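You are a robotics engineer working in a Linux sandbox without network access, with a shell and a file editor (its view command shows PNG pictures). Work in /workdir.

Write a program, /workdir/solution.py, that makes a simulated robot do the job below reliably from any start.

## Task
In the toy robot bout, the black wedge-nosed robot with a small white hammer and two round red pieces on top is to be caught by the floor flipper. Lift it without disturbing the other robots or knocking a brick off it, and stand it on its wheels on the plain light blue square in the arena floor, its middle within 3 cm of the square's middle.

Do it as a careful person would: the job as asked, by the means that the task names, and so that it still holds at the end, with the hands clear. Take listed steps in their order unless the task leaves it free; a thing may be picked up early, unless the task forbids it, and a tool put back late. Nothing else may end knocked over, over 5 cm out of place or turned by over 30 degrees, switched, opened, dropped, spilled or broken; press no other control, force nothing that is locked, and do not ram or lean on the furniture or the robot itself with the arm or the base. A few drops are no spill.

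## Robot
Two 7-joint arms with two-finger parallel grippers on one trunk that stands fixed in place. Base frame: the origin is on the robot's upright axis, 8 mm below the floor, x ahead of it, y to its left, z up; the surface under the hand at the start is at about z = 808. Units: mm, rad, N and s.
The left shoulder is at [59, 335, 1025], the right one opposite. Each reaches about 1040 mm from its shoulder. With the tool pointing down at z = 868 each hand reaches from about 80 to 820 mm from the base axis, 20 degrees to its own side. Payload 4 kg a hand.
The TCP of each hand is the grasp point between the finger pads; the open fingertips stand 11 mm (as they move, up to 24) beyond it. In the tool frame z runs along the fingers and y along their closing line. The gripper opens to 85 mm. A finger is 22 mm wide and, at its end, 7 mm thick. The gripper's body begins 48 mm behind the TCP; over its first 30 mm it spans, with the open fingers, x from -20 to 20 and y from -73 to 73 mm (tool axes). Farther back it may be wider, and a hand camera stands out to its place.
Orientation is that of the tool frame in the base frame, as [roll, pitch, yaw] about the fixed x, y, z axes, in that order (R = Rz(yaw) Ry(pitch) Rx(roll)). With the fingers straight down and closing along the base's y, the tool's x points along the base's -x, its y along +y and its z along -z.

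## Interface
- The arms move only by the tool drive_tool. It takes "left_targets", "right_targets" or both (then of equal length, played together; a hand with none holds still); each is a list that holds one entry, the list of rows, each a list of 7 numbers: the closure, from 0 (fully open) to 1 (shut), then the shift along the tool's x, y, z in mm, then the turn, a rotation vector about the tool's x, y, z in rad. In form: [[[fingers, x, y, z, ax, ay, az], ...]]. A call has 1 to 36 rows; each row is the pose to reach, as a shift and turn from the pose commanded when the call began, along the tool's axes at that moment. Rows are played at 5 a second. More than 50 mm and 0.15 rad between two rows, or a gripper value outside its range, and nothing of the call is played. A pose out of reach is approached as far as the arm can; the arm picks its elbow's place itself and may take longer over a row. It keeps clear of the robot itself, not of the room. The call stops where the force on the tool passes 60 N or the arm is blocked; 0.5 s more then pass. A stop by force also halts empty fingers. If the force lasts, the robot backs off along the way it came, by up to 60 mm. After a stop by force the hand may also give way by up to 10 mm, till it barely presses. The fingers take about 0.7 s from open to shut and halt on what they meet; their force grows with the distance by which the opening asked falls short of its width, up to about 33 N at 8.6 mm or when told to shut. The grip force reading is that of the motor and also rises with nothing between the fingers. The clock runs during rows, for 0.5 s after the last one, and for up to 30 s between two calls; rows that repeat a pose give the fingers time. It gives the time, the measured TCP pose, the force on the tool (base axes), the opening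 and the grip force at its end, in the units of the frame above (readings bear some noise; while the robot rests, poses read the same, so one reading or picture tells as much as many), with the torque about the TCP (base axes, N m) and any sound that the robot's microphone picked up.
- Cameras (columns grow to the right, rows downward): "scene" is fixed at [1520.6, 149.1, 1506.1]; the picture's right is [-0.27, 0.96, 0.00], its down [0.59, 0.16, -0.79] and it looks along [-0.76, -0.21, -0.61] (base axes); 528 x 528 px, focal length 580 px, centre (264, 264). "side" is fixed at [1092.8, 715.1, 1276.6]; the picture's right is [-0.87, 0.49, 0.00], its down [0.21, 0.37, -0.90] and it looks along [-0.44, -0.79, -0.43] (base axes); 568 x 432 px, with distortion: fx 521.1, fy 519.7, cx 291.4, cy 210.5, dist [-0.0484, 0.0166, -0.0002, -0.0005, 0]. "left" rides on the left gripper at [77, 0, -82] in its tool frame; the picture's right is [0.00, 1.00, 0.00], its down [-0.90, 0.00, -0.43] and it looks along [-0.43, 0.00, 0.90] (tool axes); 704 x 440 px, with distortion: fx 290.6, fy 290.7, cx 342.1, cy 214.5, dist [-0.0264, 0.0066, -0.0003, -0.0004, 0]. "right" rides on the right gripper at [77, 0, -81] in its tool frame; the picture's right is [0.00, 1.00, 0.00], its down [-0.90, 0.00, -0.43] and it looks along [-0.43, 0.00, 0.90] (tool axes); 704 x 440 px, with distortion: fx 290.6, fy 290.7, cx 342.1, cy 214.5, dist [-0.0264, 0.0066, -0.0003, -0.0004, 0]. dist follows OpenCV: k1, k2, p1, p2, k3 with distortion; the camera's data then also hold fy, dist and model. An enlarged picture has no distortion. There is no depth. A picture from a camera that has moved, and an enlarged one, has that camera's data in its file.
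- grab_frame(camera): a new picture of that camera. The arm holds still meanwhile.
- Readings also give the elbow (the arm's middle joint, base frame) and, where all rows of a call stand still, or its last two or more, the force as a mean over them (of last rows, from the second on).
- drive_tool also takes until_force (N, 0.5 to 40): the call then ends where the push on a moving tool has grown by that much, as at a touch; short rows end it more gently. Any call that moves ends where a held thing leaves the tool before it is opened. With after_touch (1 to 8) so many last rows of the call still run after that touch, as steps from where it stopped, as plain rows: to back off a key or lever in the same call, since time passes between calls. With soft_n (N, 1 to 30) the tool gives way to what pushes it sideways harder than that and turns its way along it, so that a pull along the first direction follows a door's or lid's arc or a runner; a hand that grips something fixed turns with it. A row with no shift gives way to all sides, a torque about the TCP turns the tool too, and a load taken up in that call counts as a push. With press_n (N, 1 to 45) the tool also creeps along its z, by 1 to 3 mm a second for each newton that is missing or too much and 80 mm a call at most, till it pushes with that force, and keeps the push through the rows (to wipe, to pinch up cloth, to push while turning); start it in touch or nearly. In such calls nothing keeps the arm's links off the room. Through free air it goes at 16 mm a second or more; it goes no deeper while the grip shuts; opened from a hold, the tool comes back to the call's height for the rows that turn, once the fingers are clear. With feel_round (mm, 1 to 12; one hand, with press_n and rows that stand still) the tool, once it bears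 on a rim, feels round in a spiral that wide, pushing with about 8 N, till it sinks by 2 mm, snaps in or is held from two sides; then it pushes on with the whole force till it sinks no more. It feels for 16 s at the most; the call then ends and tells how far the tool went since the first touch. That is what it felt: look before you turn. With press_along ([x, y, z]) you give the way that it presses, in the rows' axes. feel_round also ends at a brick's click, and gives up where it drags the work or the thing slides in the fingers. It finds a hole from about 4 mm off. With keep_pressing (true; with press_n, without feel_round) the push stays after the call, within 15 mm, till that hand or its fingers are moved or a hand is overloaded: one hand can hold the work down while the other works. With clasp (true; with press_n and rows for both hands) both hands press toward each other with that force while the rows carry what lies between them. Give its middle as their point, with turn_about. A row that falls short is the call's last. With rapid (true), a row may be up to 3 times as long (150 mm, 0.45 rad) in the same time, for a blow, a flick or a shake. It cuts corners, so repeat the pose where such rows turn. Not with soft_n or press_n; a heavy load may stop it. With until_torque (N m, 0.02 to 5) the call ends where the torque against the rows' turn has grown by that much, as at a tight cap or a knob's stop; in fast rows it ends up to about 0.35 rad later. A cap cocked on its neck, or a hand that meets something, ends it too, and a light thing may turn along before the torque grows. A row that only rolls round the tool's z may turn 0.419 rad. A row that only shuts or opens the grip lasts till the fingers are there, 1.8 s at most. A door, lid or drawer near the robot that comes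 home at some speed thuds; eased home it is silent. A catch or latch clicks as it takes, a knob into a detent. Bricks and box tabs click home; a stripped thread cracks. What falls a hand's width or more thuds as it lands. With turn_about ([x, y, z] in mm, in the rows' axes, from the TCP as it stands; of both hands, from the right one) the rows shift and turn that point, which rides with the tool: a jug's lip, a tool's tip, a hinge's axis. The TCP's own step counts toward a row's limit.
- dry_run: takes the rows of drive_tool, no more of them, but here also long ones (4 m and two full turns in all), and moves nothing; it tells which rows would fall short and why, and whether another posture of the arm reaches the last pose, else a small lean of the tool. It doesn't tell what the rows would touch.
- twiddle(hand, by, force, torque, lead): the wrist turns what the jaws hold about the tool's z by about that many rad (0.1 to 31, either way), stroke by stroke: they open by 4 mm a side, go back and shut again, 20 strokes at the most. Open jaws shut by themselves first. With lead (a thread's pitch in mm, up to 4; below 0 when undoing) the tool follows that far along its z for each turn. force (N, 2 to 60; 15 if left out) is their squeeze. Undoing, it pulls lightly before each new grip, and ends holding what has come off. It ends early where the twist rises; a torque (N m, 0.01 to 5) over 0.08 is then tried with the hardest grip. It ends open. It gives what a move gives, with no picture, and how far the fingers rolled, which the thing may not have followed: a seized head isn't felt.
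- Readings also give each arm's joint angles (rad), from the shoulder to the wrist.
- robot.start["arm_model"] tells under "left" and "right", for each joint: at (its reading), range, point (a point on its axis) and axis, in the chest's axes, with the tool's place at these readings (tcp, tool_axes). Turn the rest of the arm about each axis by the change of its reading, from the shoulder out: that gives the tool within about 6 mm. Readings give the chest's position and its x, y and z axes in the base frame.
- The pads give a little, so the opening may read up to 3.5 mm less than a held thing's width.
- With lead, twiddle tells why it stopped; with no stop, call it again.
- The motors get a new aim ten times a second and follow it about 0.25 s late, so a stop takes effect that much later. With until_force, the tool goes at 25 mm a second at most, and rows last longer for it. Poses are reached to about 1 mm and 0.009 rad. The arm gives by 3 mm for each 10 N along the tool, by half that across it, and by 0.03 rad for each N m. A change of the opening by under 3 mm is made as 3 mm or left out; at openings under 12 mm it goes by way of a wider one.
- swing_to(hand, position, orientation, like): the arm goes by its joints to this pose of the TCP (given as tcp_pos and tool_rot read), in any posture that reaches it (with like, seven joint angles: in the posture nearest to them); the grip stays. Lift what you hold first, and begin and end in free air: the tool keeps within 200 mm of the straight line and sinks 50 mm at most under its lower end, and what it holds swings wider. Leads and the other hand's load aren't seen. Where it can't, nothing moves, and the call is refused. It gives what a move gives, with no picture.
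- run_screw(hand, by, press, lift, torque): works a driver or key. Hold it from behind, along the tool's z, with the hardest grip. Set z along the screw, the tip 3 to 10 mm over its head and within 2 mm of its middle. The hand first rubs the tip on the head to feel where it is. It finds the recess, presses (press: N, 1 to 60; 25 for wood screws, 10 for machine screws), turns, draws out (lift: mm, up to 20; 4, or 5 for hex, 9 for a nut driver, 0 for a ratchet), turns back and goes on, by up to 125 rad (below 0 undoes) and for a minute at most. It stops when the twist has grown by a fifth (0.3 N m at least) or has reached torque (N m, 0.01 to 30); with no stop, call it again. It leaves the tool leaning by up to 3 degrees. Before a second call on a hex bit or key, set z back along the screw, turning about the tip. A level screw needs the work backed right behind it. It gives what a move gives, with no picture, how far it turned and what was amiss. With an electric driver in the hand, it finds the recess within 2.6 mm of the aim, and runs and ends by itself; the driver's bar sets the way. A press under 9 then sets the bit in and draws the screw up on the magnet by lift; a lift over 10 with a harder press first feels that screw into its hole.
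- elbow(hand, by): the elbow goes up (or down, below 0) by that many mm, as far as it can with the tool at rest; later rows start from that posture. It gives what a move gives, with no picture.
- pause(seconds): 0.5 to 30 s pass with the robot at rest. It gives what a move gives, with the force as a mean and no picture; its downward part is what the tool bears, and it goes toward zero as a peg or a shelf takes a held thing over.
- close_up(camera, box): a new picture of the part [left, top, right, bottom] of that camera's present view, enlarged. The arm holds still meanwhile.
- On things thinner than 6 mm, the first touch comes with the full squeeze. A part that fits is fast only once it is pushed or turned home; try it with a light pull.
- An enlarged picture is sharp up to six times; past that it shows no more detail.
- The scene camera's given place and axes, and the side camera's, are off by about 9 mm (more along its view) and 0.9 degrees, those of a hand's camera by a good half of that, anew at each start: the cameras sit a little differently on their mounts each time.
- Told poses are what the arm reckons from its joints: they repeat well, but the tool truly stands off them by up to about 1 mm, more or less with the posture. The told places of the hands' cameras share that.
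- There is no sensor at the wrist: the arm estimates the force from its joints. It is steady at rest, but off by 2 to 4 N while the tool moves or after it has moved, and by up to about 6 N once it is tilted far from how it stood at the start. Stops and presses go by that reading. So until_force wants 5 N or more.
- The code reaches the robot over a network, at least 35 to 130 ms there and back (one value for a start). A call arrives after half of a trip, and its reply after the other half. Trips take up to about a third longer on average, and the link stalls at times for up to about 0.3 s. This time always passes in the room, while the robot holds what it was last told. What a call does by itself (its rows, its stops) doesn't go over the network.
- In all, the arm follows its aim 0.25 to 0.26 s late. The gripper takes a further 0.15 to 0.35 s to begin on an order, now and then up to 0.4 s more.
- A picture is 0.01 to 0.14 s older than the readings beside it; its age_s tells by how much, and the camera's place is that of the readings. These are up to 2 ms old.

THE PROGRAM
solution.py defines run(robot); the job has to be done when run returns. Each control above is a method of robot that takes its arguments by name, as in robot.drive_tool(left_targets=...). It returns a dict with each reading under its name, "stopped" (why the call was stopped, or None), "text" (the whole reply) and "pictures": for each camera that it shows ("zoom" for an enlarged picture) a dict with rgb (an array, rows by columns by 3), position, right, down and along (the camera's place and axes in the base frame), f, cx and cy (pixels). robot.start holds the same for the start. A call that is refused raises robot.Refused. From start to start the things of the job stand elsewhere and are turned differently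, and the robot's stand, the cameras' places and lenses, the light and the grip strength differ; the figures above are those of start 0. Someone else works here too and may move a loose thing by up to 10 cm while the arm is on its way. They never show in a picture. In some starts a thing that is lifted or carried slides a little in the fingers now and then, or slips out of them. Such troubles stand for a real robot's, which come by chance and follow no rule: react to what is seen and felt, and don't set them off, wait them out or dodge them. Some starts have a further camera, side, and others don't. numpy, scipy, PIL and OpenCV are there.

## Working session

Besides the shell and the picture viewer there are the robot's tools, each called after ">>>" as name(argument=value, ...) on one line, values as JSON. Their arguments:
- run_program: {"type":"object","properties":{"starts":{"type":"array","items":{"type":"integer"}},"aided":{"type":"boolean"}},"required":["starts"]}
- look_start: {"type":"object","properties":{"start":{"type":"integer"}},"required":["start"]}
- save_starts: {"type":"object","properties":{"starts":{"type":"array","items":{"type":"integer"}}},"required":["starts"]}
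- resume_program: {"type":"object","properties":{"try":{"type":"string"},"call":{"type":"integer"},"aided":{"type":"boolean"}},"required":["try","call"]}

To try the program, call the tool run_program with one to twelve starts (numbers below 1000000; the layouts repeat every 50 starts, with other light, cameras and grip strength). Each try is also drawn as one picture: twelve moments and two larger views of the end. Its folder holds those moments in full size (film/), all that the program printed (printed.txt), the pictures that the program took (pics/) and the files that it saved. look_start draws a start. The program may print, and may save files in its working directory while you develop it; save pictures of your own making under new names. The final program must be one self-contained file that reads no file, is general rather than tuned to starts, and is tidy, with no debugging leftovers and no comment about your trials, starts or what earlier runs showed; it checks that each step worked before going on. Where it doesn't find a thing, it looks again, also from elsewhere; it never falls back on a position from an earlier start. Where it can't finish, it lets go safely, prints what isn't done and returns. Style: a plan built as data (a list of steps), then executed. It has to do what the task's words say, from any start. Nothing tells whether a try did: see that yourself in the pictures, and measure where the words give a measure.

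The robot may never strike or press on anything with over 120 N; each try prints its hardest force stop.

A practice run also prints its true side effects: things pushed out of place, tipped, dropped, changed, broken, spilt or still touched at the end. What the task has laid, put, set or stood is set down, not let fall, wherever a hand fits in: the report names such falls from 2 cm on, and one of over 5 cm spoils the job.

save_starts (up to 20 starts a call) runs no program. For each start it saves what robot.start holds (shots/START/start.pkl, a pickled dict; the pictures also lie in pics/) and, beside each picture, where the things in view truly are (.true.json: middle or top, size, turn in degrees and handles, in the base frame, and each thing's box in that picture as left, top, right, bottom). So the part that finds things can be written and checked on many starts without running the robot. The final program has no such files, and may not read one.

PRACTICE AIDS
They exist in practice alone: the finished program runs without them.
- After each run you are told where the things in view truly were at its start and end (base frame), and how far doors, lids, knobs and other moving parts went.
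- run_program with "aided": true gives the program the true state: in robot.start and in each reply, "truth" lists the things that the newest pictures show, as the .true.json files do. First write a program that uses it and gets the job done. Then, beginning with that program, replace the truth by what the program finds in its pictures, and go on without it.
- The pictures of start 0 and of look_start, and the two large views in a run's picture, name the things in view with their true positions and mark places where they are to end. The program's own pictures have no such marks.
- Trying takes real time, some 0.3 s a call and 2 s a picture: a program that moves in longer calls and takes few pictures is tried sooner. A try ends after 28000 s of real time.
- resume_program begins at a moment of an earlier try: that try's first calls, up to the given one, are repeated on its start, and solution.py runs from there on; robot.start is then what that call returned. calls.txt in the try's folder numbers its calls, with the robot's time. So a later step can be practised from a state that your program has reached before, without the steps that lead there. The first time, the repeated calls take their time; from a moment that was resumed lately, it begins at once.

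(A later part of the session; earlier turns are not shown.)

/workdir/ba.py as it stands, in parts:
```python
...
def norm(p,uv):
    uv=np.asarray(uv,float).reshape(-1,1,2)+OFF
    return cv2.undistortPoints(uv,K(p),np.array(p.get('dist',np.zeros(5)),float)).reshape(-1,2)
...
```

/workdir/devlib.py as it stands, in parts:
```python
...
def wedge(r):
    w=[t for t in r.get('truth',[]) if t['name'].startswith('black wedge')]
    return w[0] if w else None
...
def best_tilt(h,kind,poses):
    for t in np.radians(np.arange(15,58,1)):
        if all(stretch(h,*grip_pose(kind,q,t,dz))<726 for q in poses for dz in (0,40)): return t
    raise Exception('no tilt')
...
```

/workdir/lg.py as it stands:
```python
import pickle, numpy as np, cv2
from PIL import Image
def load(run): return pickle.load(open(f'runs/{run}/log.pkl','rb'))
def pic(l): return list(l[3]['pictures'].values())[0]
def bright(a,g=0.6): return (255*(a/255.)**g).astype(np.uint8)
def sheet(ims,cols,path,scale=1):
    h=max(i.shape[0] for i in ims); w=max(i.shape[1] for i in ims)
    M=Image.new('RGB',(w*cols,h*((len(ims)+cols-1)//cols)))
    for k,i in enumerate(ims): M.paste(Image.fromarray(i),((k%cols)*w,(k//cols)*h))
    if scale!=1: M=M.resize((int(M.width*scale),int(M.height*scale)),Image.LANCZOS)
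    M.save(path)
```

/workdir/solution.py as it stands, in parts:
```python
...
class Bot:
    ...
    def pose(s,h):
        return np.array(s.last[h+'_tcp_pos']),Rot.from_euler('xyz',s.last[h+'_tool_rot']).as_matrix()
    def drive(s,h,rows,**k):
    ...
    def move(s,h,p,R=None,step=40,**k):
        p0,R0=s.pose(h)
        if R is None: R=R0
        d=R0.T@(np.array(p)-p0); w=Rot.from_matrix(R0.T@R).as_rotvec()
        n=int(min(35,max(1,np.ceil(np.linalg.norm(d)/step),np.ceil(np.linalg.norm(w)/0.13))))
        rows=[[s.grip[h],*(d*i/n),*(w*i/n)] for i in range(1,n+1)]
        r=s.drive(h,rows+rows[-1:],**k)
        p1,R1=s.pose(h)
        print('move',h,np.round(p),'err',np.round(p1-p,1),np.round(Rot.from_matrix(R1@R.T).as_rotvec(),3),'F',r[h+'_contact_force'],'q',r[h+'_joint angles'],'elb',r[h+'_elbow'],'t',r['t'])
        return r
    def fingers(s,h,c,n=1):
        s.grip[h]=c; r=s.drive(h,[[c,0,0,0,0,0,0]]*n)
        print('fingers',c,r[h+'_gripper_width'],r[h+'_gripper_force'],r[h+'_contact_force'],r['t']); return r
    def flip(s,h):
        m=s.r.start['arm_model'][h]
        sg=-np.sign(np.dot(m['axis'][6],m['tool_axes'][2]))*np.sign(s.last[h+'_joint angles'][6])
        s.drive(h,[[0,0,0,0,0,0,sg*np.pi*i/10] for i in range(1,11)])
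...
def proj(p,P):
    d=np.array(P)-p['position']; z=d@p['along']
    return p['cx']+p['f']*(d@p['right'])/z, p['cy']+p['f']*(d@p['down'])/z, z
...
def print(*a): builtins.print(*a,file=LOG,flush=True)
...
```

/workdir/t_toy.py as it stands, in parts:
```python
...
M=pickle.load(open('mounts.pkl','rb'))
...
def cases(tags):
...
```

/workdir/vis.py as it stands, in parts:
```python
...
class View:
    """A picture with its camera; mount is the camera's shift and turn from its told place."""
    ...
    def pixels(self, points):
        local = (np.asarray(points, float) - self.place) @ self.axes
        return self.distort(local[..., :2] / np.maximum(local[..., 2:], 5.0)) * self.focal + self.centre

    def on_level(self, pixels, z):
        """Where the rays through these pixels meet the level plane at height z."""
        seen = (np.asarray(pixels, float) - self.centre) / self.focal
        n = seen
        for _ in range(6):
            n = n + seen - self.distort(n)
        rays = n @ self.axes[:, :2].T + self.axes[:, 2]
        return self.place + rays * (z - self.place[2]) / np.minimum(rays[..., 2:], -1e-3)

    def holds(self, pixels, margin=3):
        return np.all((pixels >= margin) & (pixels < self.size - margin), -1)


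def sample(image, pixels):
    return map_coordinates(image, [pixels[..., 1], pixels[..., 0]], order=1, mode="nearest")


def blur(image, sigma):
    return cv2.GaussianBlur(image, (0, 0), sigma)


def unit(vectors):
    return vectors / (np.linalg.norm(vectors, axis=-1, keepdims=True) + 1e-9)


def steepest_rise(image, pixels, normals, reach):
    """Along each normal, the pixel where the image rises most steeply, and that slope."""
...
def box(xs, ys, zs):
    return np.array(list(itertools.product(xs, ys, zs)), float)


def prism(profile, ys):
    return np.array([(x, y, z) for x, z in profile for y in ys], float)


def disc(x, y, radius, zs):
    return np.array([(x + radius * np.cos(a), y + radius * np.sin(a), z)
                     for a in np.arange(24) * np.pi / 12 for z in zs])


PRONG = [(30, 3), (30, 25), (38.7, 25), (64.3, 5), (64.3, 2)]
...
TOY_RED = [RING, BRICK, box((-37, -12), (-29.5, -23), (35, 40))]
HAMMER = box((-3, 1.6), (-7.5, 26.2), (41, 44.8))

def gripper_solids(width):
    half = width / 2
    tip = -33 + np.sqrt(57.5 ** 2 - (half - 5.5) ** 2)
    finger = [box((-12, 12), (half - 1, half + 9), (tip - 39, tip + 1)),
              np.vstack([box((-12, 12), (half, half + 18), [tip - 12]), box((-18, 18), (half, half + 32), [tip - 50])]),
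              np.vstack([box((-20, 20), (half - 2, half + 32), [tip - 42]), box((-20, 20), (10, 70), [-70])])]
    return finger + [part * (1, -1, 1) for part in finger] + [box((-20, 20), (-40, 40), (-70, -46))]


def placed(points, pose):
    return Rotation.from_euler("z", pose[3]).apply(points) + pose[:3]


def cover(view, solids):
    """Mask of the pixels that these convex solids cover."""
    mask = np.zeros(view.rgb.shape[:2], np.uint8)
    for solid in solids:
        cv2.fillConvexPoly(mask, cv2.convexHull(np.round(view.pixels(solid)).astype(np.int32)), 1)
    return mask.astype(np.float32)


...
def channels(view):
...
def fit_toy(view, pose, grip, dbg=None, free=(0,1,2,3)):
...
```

View /workdir/pics/a.png

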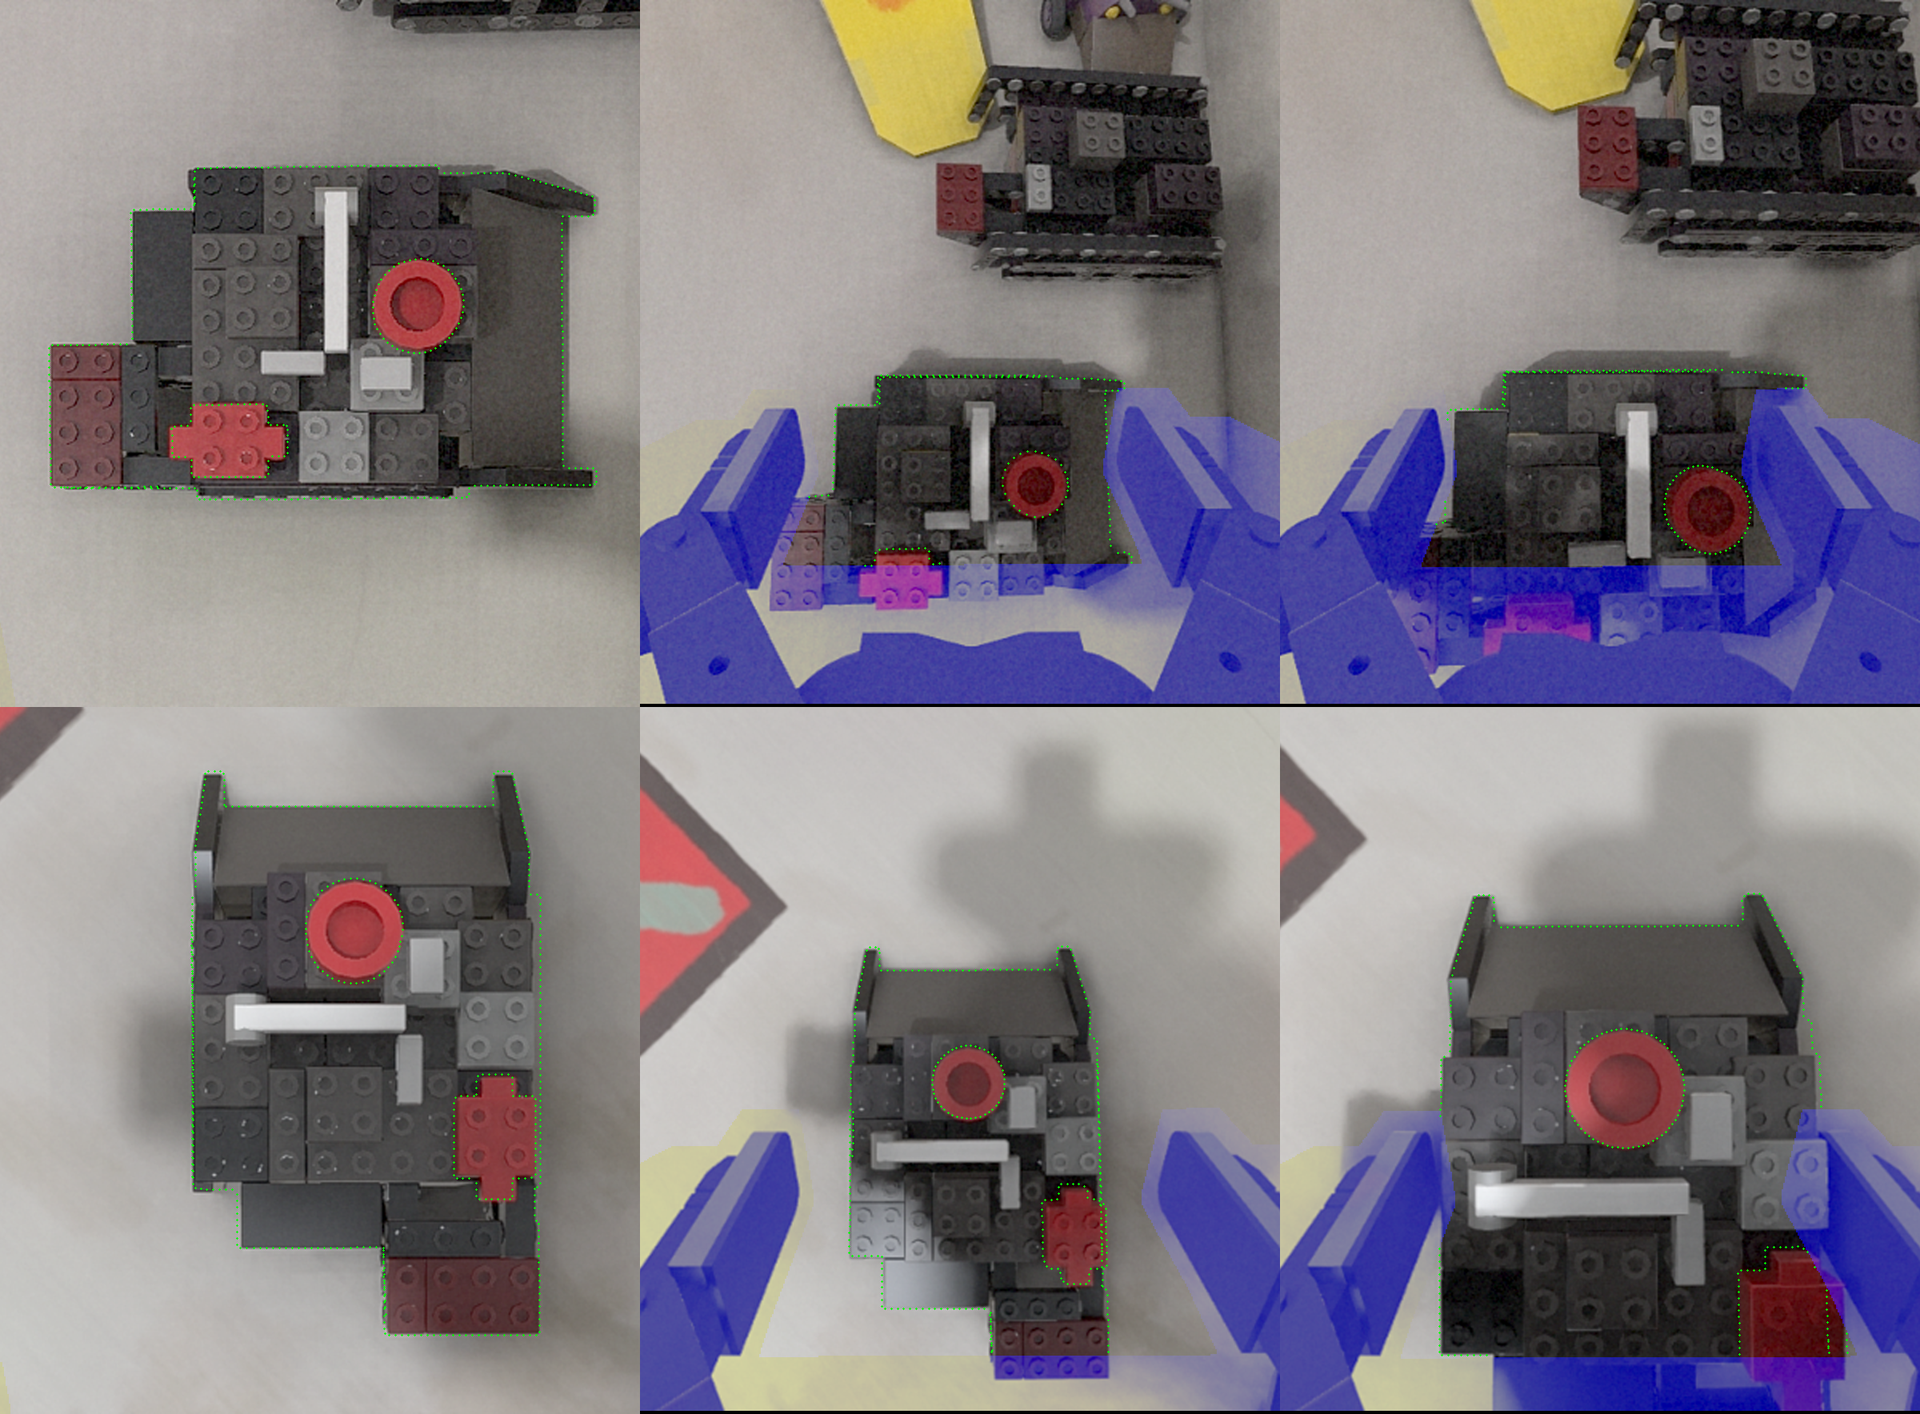

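```bash
cd /workdir && python - <<'E'
import re
s=open('vis.py').read()
s=s.replace('''box((-20, 20), (10, 70), [-70])])]''','''box((-20, 20), (22, 70), [-75])])]''').replace('box((-20, 20), (-40, 40), (-70, -46))','box((-20, 20), (-40, 40), (-75, -58))').replace("box((-20, 20), (half - 2, half + 32), [tip - 42])","box((-20, 20), (half + 2, half + 32), [tip - 52])")
open('vis.py','w').write(s)
E
cat > t_model.py <<'E'
from t_toy import *; import vis
P0=dict(t0=-65,tv0=-36,tv1=-4.3,tz=35,r0=-47,rv0=-3.2,rv1=26.5,d0=-32.7,d1=22.5,dv0=-36,dv1=36,b0=-34,b1=27,bv0=-38,bv1=37,bz0=4,bz1=22,s1=56,p1=64.3,pk=38.7,pz=25,pa0=32,pa1=36,pb0=-36,pb1=-32,
 cx=16.6,cy=2.3,cr=9.6,cz=44,k0=-32.7,k1=-16.4,kv0=-34,kv1=-18.5,kz=41,j0=-37,j1=-12,jv0=-29.5,jv1=-23,ev=-36,ez=4,pz0=3)
def model(x):
    class p: pass
    for k,v in zip(P0,x): setattr(p,k,v)
    PR=[(30,p.pz0),(30,p.pz),(p.pk,p.pz),(p.p1,5),(p.p1,2)]
    B=[box((p.t0,-41.5),(p.tv0,p.tv1),(29,p.tz)),prism([(-64,24),(-64,31),(-30,31),(-30,p.ez)],(p.ev,-5)),box((p.r0,-30),(p.rv0,p.rv1),(18,31.8)),box((p.d0,p.d1),(p.dv0,p.dv1),(6,30.8)),
     box((p.b0,p.b1),(p.bv0,p.bv1),(p.bz0,p.bz1)),prism([(22,4),(22,28),(31,28),(p.s1,5),(p.s1,3)],(-32,32)),prism(PR,(p.pa0,p.pa1)),prism(PR,(p.pb0,p.pb1))]
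    R=[disc(p.cx,p.cy,p.cr,(37.3,p.cz)),box((p.k0,p.k1),(p.kv0,p.kv1),(34,p.kz)),box((p.j0,p.j1),(p.jv0,p.jv1),(35,40))]
    return B,R
def outl(view,solids,hidden):
    I=[];N=[];o=0
    for solid in solids:
        at=view.pixels(solid); hull=cv2.convexHull(at.astype(np.float32),returnPoints=False).ravel()
        for i,j in zip(hull,np.roll(hull,-1)):
            c=int(np.linalg.norm(at[j]-at[i])/6+0.7); n=unit(at[j]-at[i])[::-1]*(1,-1); n*=np.sign(n@(at[i]-at.mean(0)))
            I+=[(o+i,o+j,(k+.5)/c) for k in range(c)]; N+=[n]*c
        o+=len(solid)
    I=np.array(I);N=np.array(N);V=np.vstack(solids); Wm=np.zeros((len(I),len(V))); r=np.arange(len(I)); Wm[r,I[:,0].astype(int)]=1-I[:,2]; Wm[r,I[:,1].astype(int)]=I[:,2]
    at=view.pixels(Wm@V); k=view.holds(at)&(sample(cover(view,solids),at+2*N)<.5)&(sample(hidden,at)<.5)
    return Wm[k],N[k]
C=[c for c in cases(('toy','hover'))]
C=[c for c in C if c[0] not in (0,9) or c[1]<12 or c[2][1]=='left']
x0=np.array(list(P0.values()),float);x=x0.copy()
for it in range(5):
    vis.TOY_BODY,vis.TOY_RED=model(x); D=[]
    for s,i,l,v,g,T in C:
        pose,q=fit_toy(v,T,g)
        ray=pose[:3]+(0,0,30)-v.place; pose[:3]+=ray*(T[2]-pose[2])/ray[2]
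        light,red=channels(v); hid=cv2.dilate(cover(v,g),np.ones((7,7)))
        for k,im in enumerate((light,-red)):
            so=[placed(a,pose) for a in model(x)[k]]; Wm,N=outl(v,so,hid); f,r=steepest_rise(im,v.pixels(Wm@np.vstack(so)),N,5); ok=r>.03
            D.append((k,v,pose,Wm[ok],N[ok],f[ok]))
    def F(x):
        V=[np.vstack(m) for m in model(x)]
        return np.concatenate([((v.pixels(placed(Wm@V[k],pose))-f)*N).sum(1) for k,v,pose,Wm,N,f in D]+[(x-x0)*0.3]*10)
    r=least_squares(F,x,loss='cauchy',f_scale=.7,max_nfev=6); x=r.x; print(np.median(abs(r.fun)))
print({k:round(float(v),1) for k,v in zip(P0,x)})
E
time python t_model.py
```

```text
0.6149113033634923
0.5307703413435583
0.49104442113860347
0.45424375277824836
0.4479140495717089
{'t0': -65.8, 'tv0': -36.6, 'tv1': -4.2, 'tz': 33.3, 'r0': -47.4, 'rv0': -4.2, 'rv1': 26.1, 'd0': -34.5, 'd1': 22.0, 'dv0': -36.5, 'dv1': 36.2, 'b0': -35.4, 'b1': 26.1, 'bv0': -38.3, 'bv1': 38.1, 'bz0': 4.6, 'bz1': 19.4, 's1': 56.5, 'p1': 63.8, 'pk': 39.1, 'pz': 24.0, 'pa0': 33.0, 'pa1': 37.1, 'pb0': -36.4, 'pb1': -32.3, 'cx': 16.2, 'cy': 2.4, 'cr': 9.8, 'cz': 44.6, 'k0': -33.2, 'k1': -16.5, 'kv0': -34.8, 'kv1': -18.5, 'kz': 40.0, 'j0': -38.2, 'j1': -12.3, 'jv0': -30.9, 'jv1': -23.5, 'ev': -36.6, 'ez': 2.7, 'pz0': 4.3}
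real	0m29.320s
user	0m32.425s
sys	0m0.308s
```

```bash
cd /workdir && python - <<'E'
s=open('vis.py').read()
a=s.index('PRONG = '); b=s.index('HAMMER = ')
s=s[:a]+'''PRONG = [(30, 4), (30, 24), (39, 24), (64, 5), (64, 2)]
TOY_BODY = [box((-65.8, -41.5), (-36.6, -4.2), (29, 33.5)),
            prism([(-64, 24), (-64, 31), (-30, 31), (-30, 3)], (-36.6, -5)),
            box((-47.4, -30), (-4.2, 26.1), (18, 31.8)),
            box((-33.5, 22), (-36.5, 36.2), (6, 30.8)),
            box((-35.4, 26), (-38.3, 38.1), (4.6, 19.4)),
            prism([(22, 4), (22, 28), (31, 28), (56.5, 5), (56.5, 3)], (-33, 33)),
            prism(PRONG, (33, 37)), prism(PRONG, (-36.4, -32.4))]
RING = disc(16.2, 2.4, 9.8, (37.3, 44.5))
BRICK = box((-33.2, -16.5), (-34.8, -18.5), (34, 40))
TOY_RED = [RING, BRICK, box((-38.2, -12.3), (-30.9, -23.5), (35, 40))]
'''+s[b:]
s+='''

def likeness(view, light, red, pose):
    """How well the colours at this pose match the toy's, from 0 to 1."""
    def at(image, points):
        return sample(image, view.pixels(placed(points, pose)))
    black = np.vstack([box((-42, -27, -14), (0, 10, 22), [33]), box((38, 48), (-24, -8, 8, 24), [16]),
                       box((-28, 14), [30], [31]), box((-58, -46), (-28, -12), [33])])
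    hammer = at(light, box((-3, -1, 1, 3), (-2, 6, 14, 22), [44])).reshape(4, 4).max(0)
    return (np.mean(at(light, black) < 0.5)
            * np.mean(at(red, disc(*RING.mean(0)[:2], 6, [43])) > 0.15)
            * np.mean(at(red, box((-29, -21), (-30, -23), [40])) > 0.15)
            * np.mean(at(red, black[:-4]) < 0.15)
            * (0.6 + 0.4 * np.mean(hammer > 2 * np.median(at(light, black)))))


def spot_toy(view, floor):
    """Rough pose of the toy from the pair of red pieces on its top, and its likeness."""
    light, red = channels(view)
    spots = []
    for level in (0.17, 0.3):
        _, _, stats, centres = cv2.connectedComponentsWithStats((red > level).astype(np.uint8))
        for area, centre in zip(stats[1:, 4], centres[1:]):
            spot = view.on_level(centre, floor + 40)
            if 60 < area * (((spot - view.place) @ view.axes[:, 2]) / view.focal[0]) ** 2 < 900:
                spots.append(spot)
    span = (RING.mean(0) - BRICK.mean(0))[:2]
    best = None, 0.0
    for ring, brick in itertools.permutations(spots, 2):
        apart = (ring - brick)[:2]
        if abs(np.linalg.norm(apart) - np.linalg.norm(span)) < 12:
            pose = np.array([0, 0, floor, np.arctan2(apart[1], apart[0]) - np.arctan2(span[1], span[0])])
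            pose[:2] = ((ring + brick) / 2 - placed((RING.mean(0) + BRICK.mean(0)) / 2, pose))[:2]
            best = max(best, (pose, likeness(view, light, red, pose)), key=lambda found: found[1])
    return best
'''
open('vis.py','w').write(s)
E
python t_toy.py | tail -8
cat > t_spot.py <<'E'
from t_toy import *
E={}
for s,i,l,v,g,T in cases(('survey','look','toy','hover','end')):
    pose,q=spot_toy(v,T[2])
    if pose is None or q<.4 or np.linalg.norm((pose-T)[:2])>6: print(s,i,l[0],l[1],q,None if pose is None else np.round(pose-T,2), v.pixels(T[:3]).round()); continue
    e=pose-T; e[3]=np.degrees((e[3]+np.pi)%(2*np.pi)-np.pi); E.setdefault((l[1],l[0]),[]).append([*e,q])
for k,e in E.items(): print(k,len(e),np.round(np.mean(e,0),2),np.round(np.std(e,0),2),np.min(e,0)[4].round(2))
import json,glob
for s in range(30):
    st=pickle.load(open(f'shots/{s}/start.pkl','rb')); d=json.load(open(glob.glob(f'shots/{s}/**/*scene*.true.json',recursive=True)[0]))
    d=d if isinstance(d,list) else d['things']
    w=devlib.wedge({'truth':d}); out=[]
    for c in ('scene','side'):
        if c in st['pictures']:
            pose,q=spot_toy(View(st['pictures'][c]),800)
            out.append((c,round(float(q),2),None if pose is None else np.round([*(pose[:2]-w['centre'][:2]),(np.degrees(pose[3])-w['yaw']+180)%360-180]).tolist()))
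    print(s,out)
E
python t_spot.py
```

```text
('right', 'look') 26 [ 1.37  0.25 -0.02  0.19  0.81] [0.6  0.33 0.41 0.33 0.06] 0.67
('right', 'toy') 26 [1.4  0.21 0.37 0.11 0.91] [0.63 0.35 0.36 0.34 0.04] 0.84
('right', 'hover') 13 [ 1.18  0.45 -0.96  0.08  0.82] [0.67 0.37 0.36 0.26 0.04] 0.72
('right', 'down') 13 [ 1.28  0.12 -1.34  0.35  0.8 ] [0.75 0.55 0.76 0.35 0.11] 0.6
('left', 'look') 20 [0.87 0.48 0.31 0.1  0.9 ] [0.62 1.15 0.43 0.31 0.03] 0.82
('left', 'toy') 20 [0.81 0.56 0.11 0.13 0.95] [0.56 1.14 0.58 0.3  0.02] 0.89
('left', 'hover') 10 [ 0.62  0.43 -0.71  0.17  0.89] [0.52 0.83 0.81 0.25 0.02] 0.84
('left', 'down') 10 [ 0.63  0.45 -1.18  0.16  0.84] [0.43 0.79 0.75 0.25 0.02] 0.82
0 1 survey left 0.058352402745995416 [279.28  51.85   0.     1.17] [749. 290.]
1 1 survey left 0.0 None [764. 213.]
2 1 survey left 0.041189931350114416 [302.36  96.71   0.     1.21] [792. 316.]
2 2 survey left 0.8237986270022882 [2.89 7.76 0.   0.07] [653. 231.]
3 1 survey left 0.0 None [712. 196.]
6 1 survey left 0.06127002288329519 [242.97  84.15   0.     1.17] [766. 258.]
7 1 survey left 0.0 None [756. 271.]
8 1 survey left 0.0 None [769. 237.]
9 1 survey left 0.0 None [763. 256.]
('left', 'survey') 7 [ 1.21 -0.95  0.   -1.05  0.73] [0.49 1.86 0.   0.68 0.03] 0.66
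('right', 'survey') 8 [ 0.97 -0.47  0.    0.48  0.74] [0.72 0.67 0.   0.77 0.06] 0.69
('right', 'look') 26 [ 0.84 -1.14  0.    0.37  0.95] [0.5  0.84 0.   0.4  0.08] 0.7
('right', 'toy') 26 [ 0.75 -1.09  0.    0.3   0.96] [0.5  0.84 0.   0.34 0.08] 0.7
('right', 'hover') 13 [ 0.72 -1.63  0.   -1.87  0.97] [0.37 0.7  0.   0.48 0.04] 0.91
('right', 'end') 13 [ 1.21 -1.14  0.   -1.53  0.98] [0.62 0.97 0.   0.45 0.03] 0.91
('left', 'look') 20 [ 1.39 -0.01  0.   -0.68  1.  ] [0.64 1.29 0.   0.38 0.  ] 1.0
('left', 'toy') 20 [ 1.24  0.04  0.   -0.49  1.  ] [0.62 1.22 0.   0.37 0.01] 0.96
('left', 'hover') 10 [ 1.   -0.17  0.   -0.21  0.96] [0.57 0.74 0.   0.38 0.09] 0.74
('left', 'end') 10 [ 1.07  0.61  0.   -0.21  0.95] [0.47 1.04 0.   0.37 0.04] 0.87
0 [('scene', 0.73, [1.0, -24.0, -6.0]), ('side', 0.06, [-196.0, 307.0, 34.0])]
1 [('scene', 0.91, [-11.0, -5.0, -5.0]), ('side', 0.44, [107.0, -26.0, -96.0])]
2 [('scene', 0.69, [12.0, 0.0, -3.0]), ('side', 0.05, [-148.0, 429.0, -91.0])]
3 [('scene', 1.0, [-12.0, -11.0, -1.0]), ('side', 0.87, [1.0, 6.0, 1.0])]
4 [('scene', 0.82, [8.0, -5.0, -7.0]), ('side', 0.08, [-239.0, 263.0, 34.0])]
5 [('scene', 1.0, [-19.0, 11.0, 3.0]), ('side', 0.91, [1.0, -1.0, -2.0])]
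6 [('scene', 0.89, [0.0, 4.0, -4.0]), ('side', 0.91, [13.0, 3.0, -2.0])]
7 [('scene', 1.0, [24.0, -3.0, -4.0]), ('side', 0.87, [-2.0, -2.0, 1.0])]
8 [('scene', 1.0, [-20.0, 7.0, -2.0]), ('side', 0.91, [12.0, -4.0, -14.0])]
9 [('scene', 1.0, [-19.0, -10.0, -3.0]), ('side', 0.58, [-36.0, -6.0, -60.0])]
10 [('scene', 0.86, [35.0, 8.0, -8.0]), ('side', 0.78, [4.0, 4.0, -13.0])]
11 [('scene', 0.86, [3.0, 16.0, -3.0]), ('side', 0.96, [0.0, -4.0, -3.0])]
12 [('scene', 0.74, [-20.0, 9.0, -0.0]), ('side', 0.78, [-23.0, 2.0, -8.0])]
13 [('scene', 0.46, [251.0, -314.0, 95.0]), ('side', 0.96, [3.0, 1.0, -15.0])]
14 [('scene', 1.0, [-23.0, -10.0, -4.0]), ('side', 1.0, [-15.0, -23.0, -15.0])]
15 [('scene', 1.0, [7.0, 0.0, -3.0]), ('side', 0.86, [17.0, 26.0, -14.0])]
16 [('scene', 0.76, [19.0, 15.0, -5.0]), ('side', 0.59, [-8.0, 21.0, -42.0])]
17 [('scene', 0.82, [-9.0, -7.0, -5.0]), ('side', 1.0, [-10.0, -1.0, 1.0])]
18 [('scene', 1.0, [6.0, -19.0, -3.0]), ('side', 0.96, [1.0, -1.0, -12.0])]
19 [('scene', 0.7, [20.0, 2.0, -4.0]), ('side', 0.39, [9.0, 7.0, -29.0])]
20 [('scene', 0.43, [19.0, -20.0, 1.0]), ('side', 0.78, [9.0, 9.0, -8.0])]
21 [('scene', 0.52, [10.0, 3.0, -0.0]), ('side', 0.96, [17.0, 2.0, -6.0])]
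22 [('scene', 0.73, [5.0, -10.0, -8.0]), ('side', 1.0, [6.0, 3.0, -0.0])]
23 [('scene', 0.82, [-1.0, -27.0, -7.0]), ('side', 0.28, [-261.0, -659.0, 22.0])]
24 [('scene', 0.95, [6.0, 2.0, -4.0]), ('side', 0.91, [10.0, -19.0, -2.0])]
25 [('scene', 0.73, [13.0, -5.0, -7.0]), ('side', 0.18, [-393.0, 367.0, -150.0])]
26 [('scene', 0.54, [203.0, -252.0, -122.0]), ('side', 0.78, [19.0, 27.0, -8.0])]
27 [('scene', 1.0, [-7.0, -18.0, -5.0]), ('side', 0.7, [3.0, -5.0, -9.0])]
28 [('scene', 0.74, [12.0, 3.0, -1.0]), ('side', 1.0, [26.0, -8.0, -4.0])]
29 [('scene', 0.82, [9.0, 6.0, -8.0]), ('side', 0.83, [-12.0, -3.0, -4.0])]
```

```bash
cd /workdir && cat > t_sq.py <<'E'
from t_toy import *
import json,glob
def chan(view):
    rgb = blur(view.rgb, 0.7); grey = rgb.mean(2)
    rgb = rgb / np.median(rgb[grey >= np.median(grey)], 0)
    return rgb
def spot_square(view,floor,lv=0.16):
    rgb=chan(view); blue=(rgb[...,2]-rgb[...,0])/(rgb[...,2]+.25)
    out=[]
    for c in cv2.findContours(((blue>lv)&(rgb[...,1]>.4)).astype(np.uint8),cv2.RETR_EXTERNAL,cv2.CHAIN_APPROX_NONE)[0]:
        P=view.on_level(c[:,0],floor)[:,:2].astype(np.float32)
        m,sz,a=cv2.minAreaRect(P)
        if min(sz)>60: out.append((np.array(m),np.round(sz),(a+45)%90-45,round(cv2.contourArea(P)/np.prod(sz),2),round(float(sample(blue,view.pixels([[*m,floor]]))[0]),2)))
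    return out
if __name__=='__main__':
  for s in range(30):
    st=pickle.load(open(f'shots/{s}/start.pkl','rb')); d=json.load(open(glob.glob(f'shots/{s}/**/*scene*.true.json',recursive=True)[0]))
    d=d if isinstance(d,list) else d['things']
    g=[t for t in d if t['name'].startswith('blue floor')][0]; w=devlib.wedge({'truth':d})
    T=(*w['centre'][:2],g['top'][2],np.radians(w['yaw']))
    print(s,round(np.degrees(devlib.best_tilt('right','B',[T]))),round(np.degrees(devlib.best_tilt('left','A',[(*g['top'],0)]))),[(c,(m-g['top'][:2]).round().tolist(),sz.tolist(),round(a-g['yaw']-90),f,b) for c in ('scene','side') if c in st['pictures'] for m,sz,a,f,b in spot_square(View(st['pictures'][c]),800) if max(sz)<200])
  for s in (0,1,2,3,6,7,8,9):
    L=load(f'008_start{s}'); g=[t for t in L[0][3]['truth'] if t['name'].startswith('blue floor')][0]
    print(s,[((m-g['top'][:2]).round(1).tolist(),sz.tolist(),round(a-g['yaw']-90,1),f,b) for i in (1,2,4) for m,sz,a,f,b in spot_square(View(pic(L[i]),M[s,L[i][1]]),g['top'][2]) if min(sz)>90])
E
python t_sq.py
```

```text
0 24 39 [('scene', [-3.0, -15.0], [136.0, 118.0], 1, np.float64(0.93), 0.38)]
1 33 29 [('scene', [-3.0, -3.0], [136.0, 119.0], -2, np.float64(0.93), 0.42)]
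2 20 42 [('scene', [8.0, -3.0], [134.0, 117.0], 1, np.float64(0.93), 0.43), ('side', [-2.0, 10.0], [131.0, 116.0], 0, np.float64(0.92), 0.37)]
3 45 26 [('scene', [-28.0, -6.0], [121.0, 138.0], 2, np.float64(0.92), 0.39), ('side', [1.0, 14.0], [118.0, 137.0], 0, np.float64(0.93), 0.39)]
4 34 27 [('scene', [8.0, -10.0], [116.0, 131.0], 0, np.float64(0.93), 0.42)]
5 44 33 [('scene', [-26.0, 12.0], [118.0, 135.0], 1, np.float64(0.95), 0.43), ('side', [-2.0, 3.0], [118.0, 137.0], 0, np.float64(0.93), 0.41)]
6 30 38 [('scene', [-3.0, -0.0], [134.0, 117.0], 1, np.float64(0.92), 0.42), ('side', [6.0, 13.0], [139.0, 117.0], 1, np.float64(0.93), 0.41)]
7 20 24 [('scene', [24.0, -6.0], [116.0, 134.0], 0, np.float64(0.92), 0.42), ('side', [-9.0, 1.0], [116.0, 135.0], 1, np.float64(0.93), 0.41)]
8 44 33 [('scene', [-30.0, 12.0], [120.0, 137.0], 1, np.float64(0.93), 0.41), ('side', [11.0, -16.0], [114.0, 129.0], 0, np.float64(0.93), 0.41)]
9 32 43 [('scene', [-16.0, 1.0], [136.0, 121.0], -1, np.float64(0.93), 0.41), ('side', [-19.0, -37.0], [100.0, 123.0], 0, np.float64(0.91), 0.43)]
10 27 23 [('scene', [35.0, -3.0], [114.0, 131.0], 0, np.float64(0.93), 0.39), ('side', [3.0, -23.0], [116.0, 89.0], 0, np.float64(0.91), 0.4)]
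11 28 28 [('scene', [-5.0, 9.0], [135.0, 118.0], 1, np.float64(0.92), 0.43), ('side', [-9.0, 10.0], [138.0, 119.0], 1, np.float64(0.91), 0.39)]
12 35 37 [('scene', [-21.0, 6.0], [134.0, 118.0], 0, np.float64(0.92), 0.42), ('scene', [-1066.0, -541.0], [66.0, 108.0], -28, np.float64(0.77), 0.21), ('side', [-19.0, 2.0], [135.0, 119.0], 0, np.float64(0.93), 0.42)]
13 31 25 [('scene', [16.0, -4.0], [114.0, 129.0], -2, np.float64(0.93), 0.36)]
14 43 25 [('scene', [-20.0, -6.0], [120.0, 134.0], 0, np.float64(0.93), 0.4), ('side', [-16.0, -26.0], [123.0, 95.0], 0, np.float64(0.91), 0.42)]
15 27 25 [('scene', [-1.0, 1.0], [118.0, 135.0], 1, np.float64(0.93), 0.4), ('side', [8.0, 7.0], [116.0, 130.0], 0, np.float64(0.93), 0.41)]
16 20 30 [('scene', [8.0, 6.0], [134.0, 117.0], 1, np.float64(0.91), 0.42)]
17 40 32 [('scene', [-2.0, -14.0], [117.0, 134.0], -1, np.float64(0.93), 0.42), ('side', [-17.0, -12.0], [120.0, 137.0], 1, np.float64(0.92), 0.45), ('side', [-304.0, -370.0], [104.0, 68.0], 26, np.float64(0.4), 0.13), ('side', [-727.0, 296.0], [189.0, 123.0], -12, np.float64(0.75), 0.21), ('side', [-977.0, -1101.0], [157.0, 146.0], -15, np.float64(0.42), 0.16)]
18 40 27 [('scene', [1.0, -28.0], [113.0, 123.0], 1, np.float64(0.94), 0.3)]
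19 23 45 [('scene', [20.0, 6.0], [136.0, 118.0], 0, np.float64(0.89), 0.38), ('scene', [-1436.0, -177.0], [69.0, 172.0], -16, np.float64(0.52), 0.16), ('side', [-4.0, -2.0], [127.0, 112.0], 1, np.float64(0.91), 0.32)]
20 43 35 [('scene', [20.0, -47.0], [112.0, 128.0], 1, np.float64(0.92), 0.43), ('side', [11.0, -5.0], [115.0, 131.0], 0, np.float64(0.92), 0.43)]
21 42 25 [('scene', [8.0, -6.0], [116.0, 136.0], 0, np.float64(0.92), 0.45), ('side', [18.0, -12.0], [114.0, 129.0], -1, np.float64(0.93), 0.41)]
22 20 23 [('scene', [9.0, -6.0], [117.0, 135.0], -1, np.float64(0.93), 0.38), ('side', [7.0, 7.0], [122.0, 141.0], 0, np.float64(0.92), 0.39), ('side', [-303.0, -348.0], [107.0, 69.0], 23, np.float64(0.39), 0.11)]
23 49 25 [('scene', [-6.0, -19.0], [119.0, 125.0], 0, np.float64(0.93), 0.41), ('side', [-38.0, 58.0], [120.0, 137.0], 1, np.float64(0.92), 0.34)]
24 34 36 [('scene', [7.0, -8.0], [132.0, 116.0], 0, np.float64(0.93), 0.42), ('side', [4.0, -28.0], [132.0, 115.0], 0, np.float64(0.93), 0.41)]
25 48 26 [('scene', [11.0, -7.0], [116.0, 133.0], 0, np.float64(0.93), 0.41), ('side', [-11.0, 27.0], [120.0, 136.0], -1, np.float64(0.93), 0.39)]
26 38 24 [('scene', [10.0, -18.0], [115.0, 128.0], 0, np.float64(0.93), 0.39), ('side', [20.0, -18.0], [114.0, 79.0], 0, np.float64(0.9), 0.44)]
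27 32 29 [('scene', [-8.0, -22.0], [118.0, 132.0], 0, np.float64(0.93), 0.39), ('side', [4.0, -32.0], [115.0, 89.0], 0, np.float64(0.9), 0.41), ('side', [-1982.0, -642.0], [132.0, 79.0], 19, np.float64(0.63), 0.18)]
28 23 29 [('scene', [11.0, -4.0], [133.0, 117.0], 0, np.float64(0.92), 0.45), ('side', [11.0, -22.0], [128.0, 113.0], 1, np.float64(0.93), 0.4)]
29 27 31 [('scene', [10.0, -6.0], [132.0, 114.0], -1, np.float64(0.93), 0.4), ('side', [-12.0, 5.0], [136.0, 120.0], 0, np.float64(0.93), 0.37)]
0 [([0.7, -3.9], [132.0, 116.0], 0.2, np.float64(0.92), 0.35), ([1.7, -3.6], [133.0, 117.0], 0.4, np.float64(0.93), 0.39), ([0.6, -3.1], [126.0, 115.0], -0.1, np.float64(0.95), 0.23)]
1 [([0.3, -4.3], [131.0, 116.0], -0.4, np.float64(0.96), 0.39), ([1.4, -5.3], [133.0, 117.0], -0.1, np.float64(0.95), 0.43), ([-0.8, -3.6], [132.0, 116.0], -0.4, np.float64(0.94), 0.34)]
2 [([-0.1, -2.1], [131.0, 115.0], 0.3, np.float64(0.92), 0.41), ([-0.2, -2.5], [133.0, 115.0], 0.5, np.float64(0.94), 0.43), ([-0.8, -4.5], [132.0, 115.0], -0.1, np.float64(0.89), 0.36)]
3 [([1.7, -3.7], [115.0, 131.0], 0.2, np.float64(0.95), 0.37), ([1.9, -4.1], [116.0, 132.0], 0.1, np.float64(0.95), 0.41), ([1.8, 1.2], [116.0, 126.0], -0.2, np.float64(0.94), 0.26)]
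6 [([-0.8, -3.7], [131.0, 114.0], 0.5, np.float64(0.95), 0.4), ([0.4, -4.1], [133.0, 116.0], 0.6, np.float64(0.94), 0.43), ([-0.3, -3.7], [133.0, 116.0], 0.4, np.float64(0.94), 0.39)]
7 [([0.7, -3.9], [130.0, 115.0], -0.0, np.float64(0.96), 0.41), ([1.9, -4.5], [116.0, 132.0], 0.3, np.float64(0.95), 0.42), ([0.1, -4.7], [116.0, 132.0], 0.3, np.float64(0.94), 0.42)]
8 [([0.5, -4.7], [115.0, 131.0], 0.3, np.float64(0.95), 0.38), ([0.7, -4.5], [116.0, 133.0], 0.2, np.float64(0.94), 0.42), ([1.0, -2.5], [116.0, 133.0], 0.2, np.float64(0.92), 0.37)]
9 [([1.0, -1.7], [131.0, 115.0], -0.1, np.float64(0.93), 0.39), ([0.3, -2.0], [133.0, 115.0], -0.2, np.float64(0.94), 0.42), ([0.5, -5.0], [133.0, 116.0], -0.5, np.float64(0.93), 0.42)]
```

```bash
cd /workdir && cat > final.py <<'E'
"""Stand the black wedge toy robot on the light blue floor flipper of the arena.

The square and the toy are measured with the hand cameras, by fitting their outlines. Where no one
arm reaches both, the toy is set down on free floor between them and taken on by the other arm.
Lengths are in mm. A pose is (x, y, height of the ground under the thing, yaw) in the base frame.
"""
import itertools
from collections import namedtuple

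import cv2
import numpy as np
from scipy.ndimage import distance_transform_edt, map_coordinates
from scipy.optimize import least_squares
from scipy.spatial.transform import Rotation


# ------------------------------------------------------------------------------------- geometry

def box(xs, ys, zs):
    return np.array(list(itertools.product(xs, ys, zs)), float)


def prism(profile, ys):
    return np.array([(x, y, z) for x, z in profile for y in ys], float)


def disc(x, y, radius, zs):
    return np.array([(x + radius * np.cos(a), y + radius * np.sin(a), z)
                     for a in np.arange(24) * np.pi / 12 for z in zs])


def length(vectors):
    return np.linalg.norm(vectors, axis=-1)


def across(vectors):
    """Unit normals of directions in a picture."""
    return vectors[..., ::-1] * (1, -1) / (length(vectors)[..., None] + 1e-9)


def wrap(angle):
    return (angle + np.pi) % (2 * np.pi) - np.pi


def placed(points, poses):
    """Points of a thing in the base frame, for one pose or for each of an array of poses."""
    u, v, w = np.asarray(points, float).T
    x, y, z, yaw = (np.reshape(part, part.shape + (1,) * u.ndim) for part in np.moveaxis(poses, -1, 0))
    return np.stack([x + u * np.cos(yaw) - v * np.sin(yaw), y + u * np.sin(yaw) + v * np.cos(yaw), z + w], -1)


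def relative(points, pose):
    return (points - pose[:3]) @ Rotation.from_euler("z", pose[3]).as_matrix()


def raised(pose, height):
    return pose + (0, 0, height, 0)


def apart(a, b):
    """How far the toy's ends travel over the floor from one pose to the other."""
    return np.hypot(length((a - b)[..., :2]), 65 * wrap((a - b)[..., 3]))


def pointing(heading, tilt):
    """Tool axes with the fingers tilted from straight down toward a heading, the camera on top."""
    return Rotation.from_euler("xyz", (np.pi, -np.radians(tilt), heading)).as_matrix()


# --------------------------------------------------------------------------------------- models

# The toy: x toward its nose, y to its left, z above the ground.
PRONG = [(30, 4), (30, 24), (39, 24), (64, 5), (64, 2)]
TOY_BODY = [box((-65.8, -41.5), (-36.6, -4.2), (29, 33.5)),
            prism([(-64, 24), (-64, 31), (-30, 31), (-30, 3)], (-36.6, -5)),
            box((-47.4, -30), (-4.2, 26.1), (18, 31.8)),
            box((-33.5, 22), (-36.5, 36.2), (6, 30.8)),
            box((-35.4, 26), (-38.3, 38.1), (4.6, 19.4)),
            prism([(22, 4), (22, 28), (31, 28), (56.5, 5), (56.5, 3)], (-33, 33)),
            prism(PRONG, (33, 37)), prism(PRONG, (-36.4, -32.4))]
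RING = disc(16.2, 2.4, 9.8, (37.3, 44.5))
BRICK = box((-33.2, -16.5), (-34.8, -18.5), (34, 40))
TOY_RED = [RING, BRICK, box((-38.2, -12.3), (-30.9, -23.5), (35, 40))]
TOY_RIM = box((-58, -29, 0, 29, 58), (-30, 0, 30), [10])

# The arena, from the square's middle: x away from the robot, y to its left.
SQUARE_SIZE = np.array([113.0, 122.0])
SQUARE = box(*np.outer(SQUARE_SIZE, (-0.5, 0.5)), [0])
ARENA_MIDDLE = np.array([-57.0, -262.0, 0.0])
ARENA_HALF = 350
WALL_HEIGHT = 112
RIVAL_HEIGHT = 65
TABLE_HEIGHT = 804
CELL = 4

# The robot. For clearances a hand is a set of balls (x, y, z, radius) in the tool frame.
SHOULDERS = {"left": np.array([59.0, 335.0, 1025.0]), "right": np.array([59.0, -335.0, 1025.0])}
PARKING = {"left": np.array([500.0, 440.0, 1100.0]), "right": np.array([500.0, -400.0, 1100.0])}
WRIST_TO_TCP = 309.5
WRIST_REACH = 724
HAND_BALLS = np.array([(0, side * y, z, radius) for side in (-1, 1) for y, z, radius in ((44, 0, 12), (55, -42, 18))]
                      + [(0, 0, -z, 42) for z in (85, 130, 180, 240, 300)] + [(77, 0, -90, 35)], float)
LOOK_HEIGHT = 150
TRAVEL_RISE = 125
TOUCH_FORCE = 7

# A grip puts the pads' lower corner at a point of the toy. The hand comes in along a heading and is
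# rolled by lean (degrees, in the toy's frame); risk weighs the distance that the toy is carried so.
Grip = namedtuple("Grip", "heading lean point tilts width hover lift risk")
PAD_CORNER = np.array([-6.0, 0.0, 9.1])
GRIPS = [Grip(0, 0, (-6, 0, 10), range(20, 46, 5), 76, 48, 36, 1.0),
         Grip(180, 0, (-4, 0, 10), range(20, 46, 5), 76, 48, 36, 1.5),
         Grip(90, 3, (-8.8, 14, 29), range(20, 46, 5), 79, 32, 16, 3.0),
         Grip(90, 3, (-8.8, 17.5, 29), range(48, 55, 3), 79, 32, 16, 3.5),
         Grip(-90, 3, (-8.8, 8, 29), range(20, 46, 5), 79, 32, 16, 4.0)]

ON_SQUARE = 22
MAX_CARRIES = 24


def gripper_solids(width):
    """Convex solids, in the tool frame, round the parts of the gripper that its camera sees."""
    half = width / 2
    tip = np.sqrt(57.5 ** 2 - (half - 5.5) ** 2) - 33
    knuckle = box((-19, 19), (half, half + 32), [tip - 51])
    finger = [box((-12, 12), (half - 1, half + 9), (tip - 39, tip + 1)),
              np.vstack([knuckle, box((-12, 12), (half, half + 18), [tip - 12])]),
              np.vstack([knuckle, box((-20, 20), (22, 70), [-75])])]
    return finger + [part * (1, -1, 1) for part in finger] + [box((-20, 20), (-40, 40), (-75, -58))]


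def pad_outline(width):
    """Both ends of short pieces of the open pads' outline as the camera sees it, in the tool frame."""
    def corner(x, angles):
        return [(x + 5 * np.cos(a), width / 2, 6 + 5 * np.sin(a)) for a in angles]
    line = (corner(6, np.linspace(0.65, np.pi / 2, 4)) + [(x, width / 2, 11) for x in np.linspace(5, -5, 12)]
            + corner(-6, np.linspace(np.pi / 2, np.pi, 6)) + [(-11, width / 2, z) for z in np.linspace(5, -22, 23)])
    line = np.array([np.add(line[0], (0, y, 0)) for y in range(6, 0, -1)] + line)
    left, right = line * (1, -1, 1), line[::-1]
    return np.vstack([left[:-1], right[:-1]]), np.vstack([left[1:], right[1:]])


# --------------------------------------------------------------------------------------- vision

def sample(image, pixels):
    return map_coordinates(image, [pixels[..., 1], pixels[..., 0]], order=1, mode="nearest")


def blur(image, sigma):
    return cv2.GaussianBlur(image, (0, 0), sigma)


def grow(mask, size):
    return cv2.dilate(mask.astype(np.float32), np.ones((size, size)))


class Camera:
    """The camera of a picture; mount is its shift and turn from the told place, in its own axes."""

    def __init__(self, picture, mount=(0,) * 6):
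        told = Rotation.from_matrix(np.column_stack([picture[axis] for axis in ("right", "down", "along")]))
        self.place = picture["position"] + told.apply(mount[:3])
        self.axes = (told * Rotation.from_rotvec(mount[3:])).as_matrix()
        self.size = np.array(picture["rgb"].shape[1::-1])
        self.focal = np.array([picture["f"], picture.get("fy", picture["f"])])
        self.centre = np.array([picture["cx"], picture["cy"]]) - 0.5
        self.dist = picture.get("dist", (0,) * 5)

    def distort(self, ideal):
        k1, k2, p1, p2, k3 = self.dist
        x, y = ideal[..., 0], ideal[..., 1]
        r2 = np.minimum(x * x + y * y, 4.0)
        gain = 1 + r2 * (k1 + r2 * (k2 + r2 * k3))
        return np.stack([x * gain + 2 * p1 * x * y + p2 * (r2 + 2 * x * x),
                         y * gain + 2 * p2 * x * y + p1 * (r2 + 2 * y * y)], -1)

    def pixels(self, points):
        local = (points - self.place) @ self.axes
        return self.distort(local[..., :2] / np.maximum(local[..., 2:], 5.0)) * self.focal + self.centre

    def pixels_per_mm(self, point):
        return self.focal[0] / max((point - self.place) @ self.axes[:, 2], 5.0)

    def on_level(self, pixels, z):
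        """Where the rays through these pixels meet the level plane at height z."""
        ideal = seen = (pixels - self.centre) / self.focal
        for _ in range(6):
            ideal = ideal + seen - self.distort(ideal)
        rays = ideal @ self.axes[:, :2].T + self.axes[:, 2]
        return self.place + rays * (z - self.place[2]) / np.minimum(rays[..., 2:], -1e-3)

    def holds(self, pixels):
        return np.all((pixels >= 3) & (pixels < self.size - 3), -1)

    def frame(self, points, margin):
        """The part of the picture that holds these points, as left, top, right, bottom."""
        pixels = np.clip(self.pixels(points), 0, self.size)
        return np.clip([pixels.min(0) - margin, pixels.max(0) + margin], 0, self.size).astype(int).ravel().tolist()


class View(Camera):
    """A picture as brightness, redness, blueness and tint, measured against its pale background."""

    def __init__(self, picture, mount=(0,) * 6, gripper=()):
        super().__init__(picture, mount)
        rgb = blur(np.asarray(picture["rgb"], np.float32), 0.7)
        grey = rgb.mean(2)
        rgb /= np.median(rgb[grey >= np.median(grey)], 0) + 1
        self.light = rgb.mean(2)
        self.red = (rgb[..., 0] - rgb[..., 1:].max(2)) / (rgb[..., 0] + 0.25)
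        self.blue = (rgb[..., 2] - rgb[..., 0]) / (rgb[..., 2] + 0.25)
        self.tint = np.ptp(rgb, axis=2) / (rgb.max(2) + 0.25)
        self.hidden = grow(self.cover(gripper), 7)

    def cover(self, solids):
        mask = np.zeros(self.size[::-1], np.float32)
        for solid in solids:
            cv2.fillConvexPoly(mask, cv2.convexHull(np.round(self.pixels(solid)).astype(np.int32)), 1)
        return mask

    def outline(self, solids):
        """Points on the visible silhouette of a group of convex solids, and their outward normals."""
        points, normals = [], []
        for solid in solids:
            at = self.pixels(solid)
            hull = cv2.convexHull(at.astype(np.float32), returnPoints=False).ravel()
            for i, j in zip(hull, np.roll(hull, -1)):
                count = min(int(length(at[j] - at[i]) / 4 + 0.7), 200)
                normal = across(at[j] - at[i])
                points += [solid[i] + (solid[j] - solid[i]) * (k + 0.5) / count for k in range(count)]
                normals += [normal * np.sign(normal @ (at[i] - at.mean(0)))] * count
        points, normals = np.reshape(points, (-1, 3)), np.reshape(normals, (-1, 2))
        at = self.pixels(points)
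        keep = self.holds(at) & (sample(self.cover(solids), at + 2 * normals) + sample(self.hidden, at) < 0.5)
        return points[keep], normals[keep]


def rising_edges(image, pixels, normals, reach):
    """Along each normal, the pixel where the image rises most steeply, and whether that is an edge."""
    steps = np.arange(-reach, reach + 0.01, 0.2)
    lines = pixels[:, None] + steps[:, None] * normals[:, None]
    slope = sample(image, lines + 0.7 * normals[:, None]) - sample(image, lines - 0.7 * normals[:, None])
    best = slope.argmax(1)
    return pixels + steps[best, None] * normals, (slope.max(1) > 0.03) & (best > 0) & (best < len(steps) - 1)


def fit_mount(picture, tails, heads):
    """A hand camera's mount, from the outline of the pads; and the share of that outline which fits."""
    camera = Camera(picture)
    points = (tails + heads) / 2
    normals = across(camera.pixels(heads) - camera.pixels(tails))
    light = np.log(np.asarray(picture["rgb"], np.float32).mean(2) + 60)
    rough, fine = blur(light, 2.5), blur(light, 0.9)

    def contrast(shifts):
        at = camera.pixels(points - (shifts @ camera.axes.T)[:, None])
        return np.clip(sample(rough, at + 3 * normals) - sample(rough, at - 3 * normals), -0.1, 0.45).mean(1)

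    def misses(trial):
        return ((Camera(picture, trial).pixels(points) - found) * normals).sum(1)[sharp]

    span = np.arange(-18.0, 18.5)
    shifts = box(span, span, 1.5 * span)
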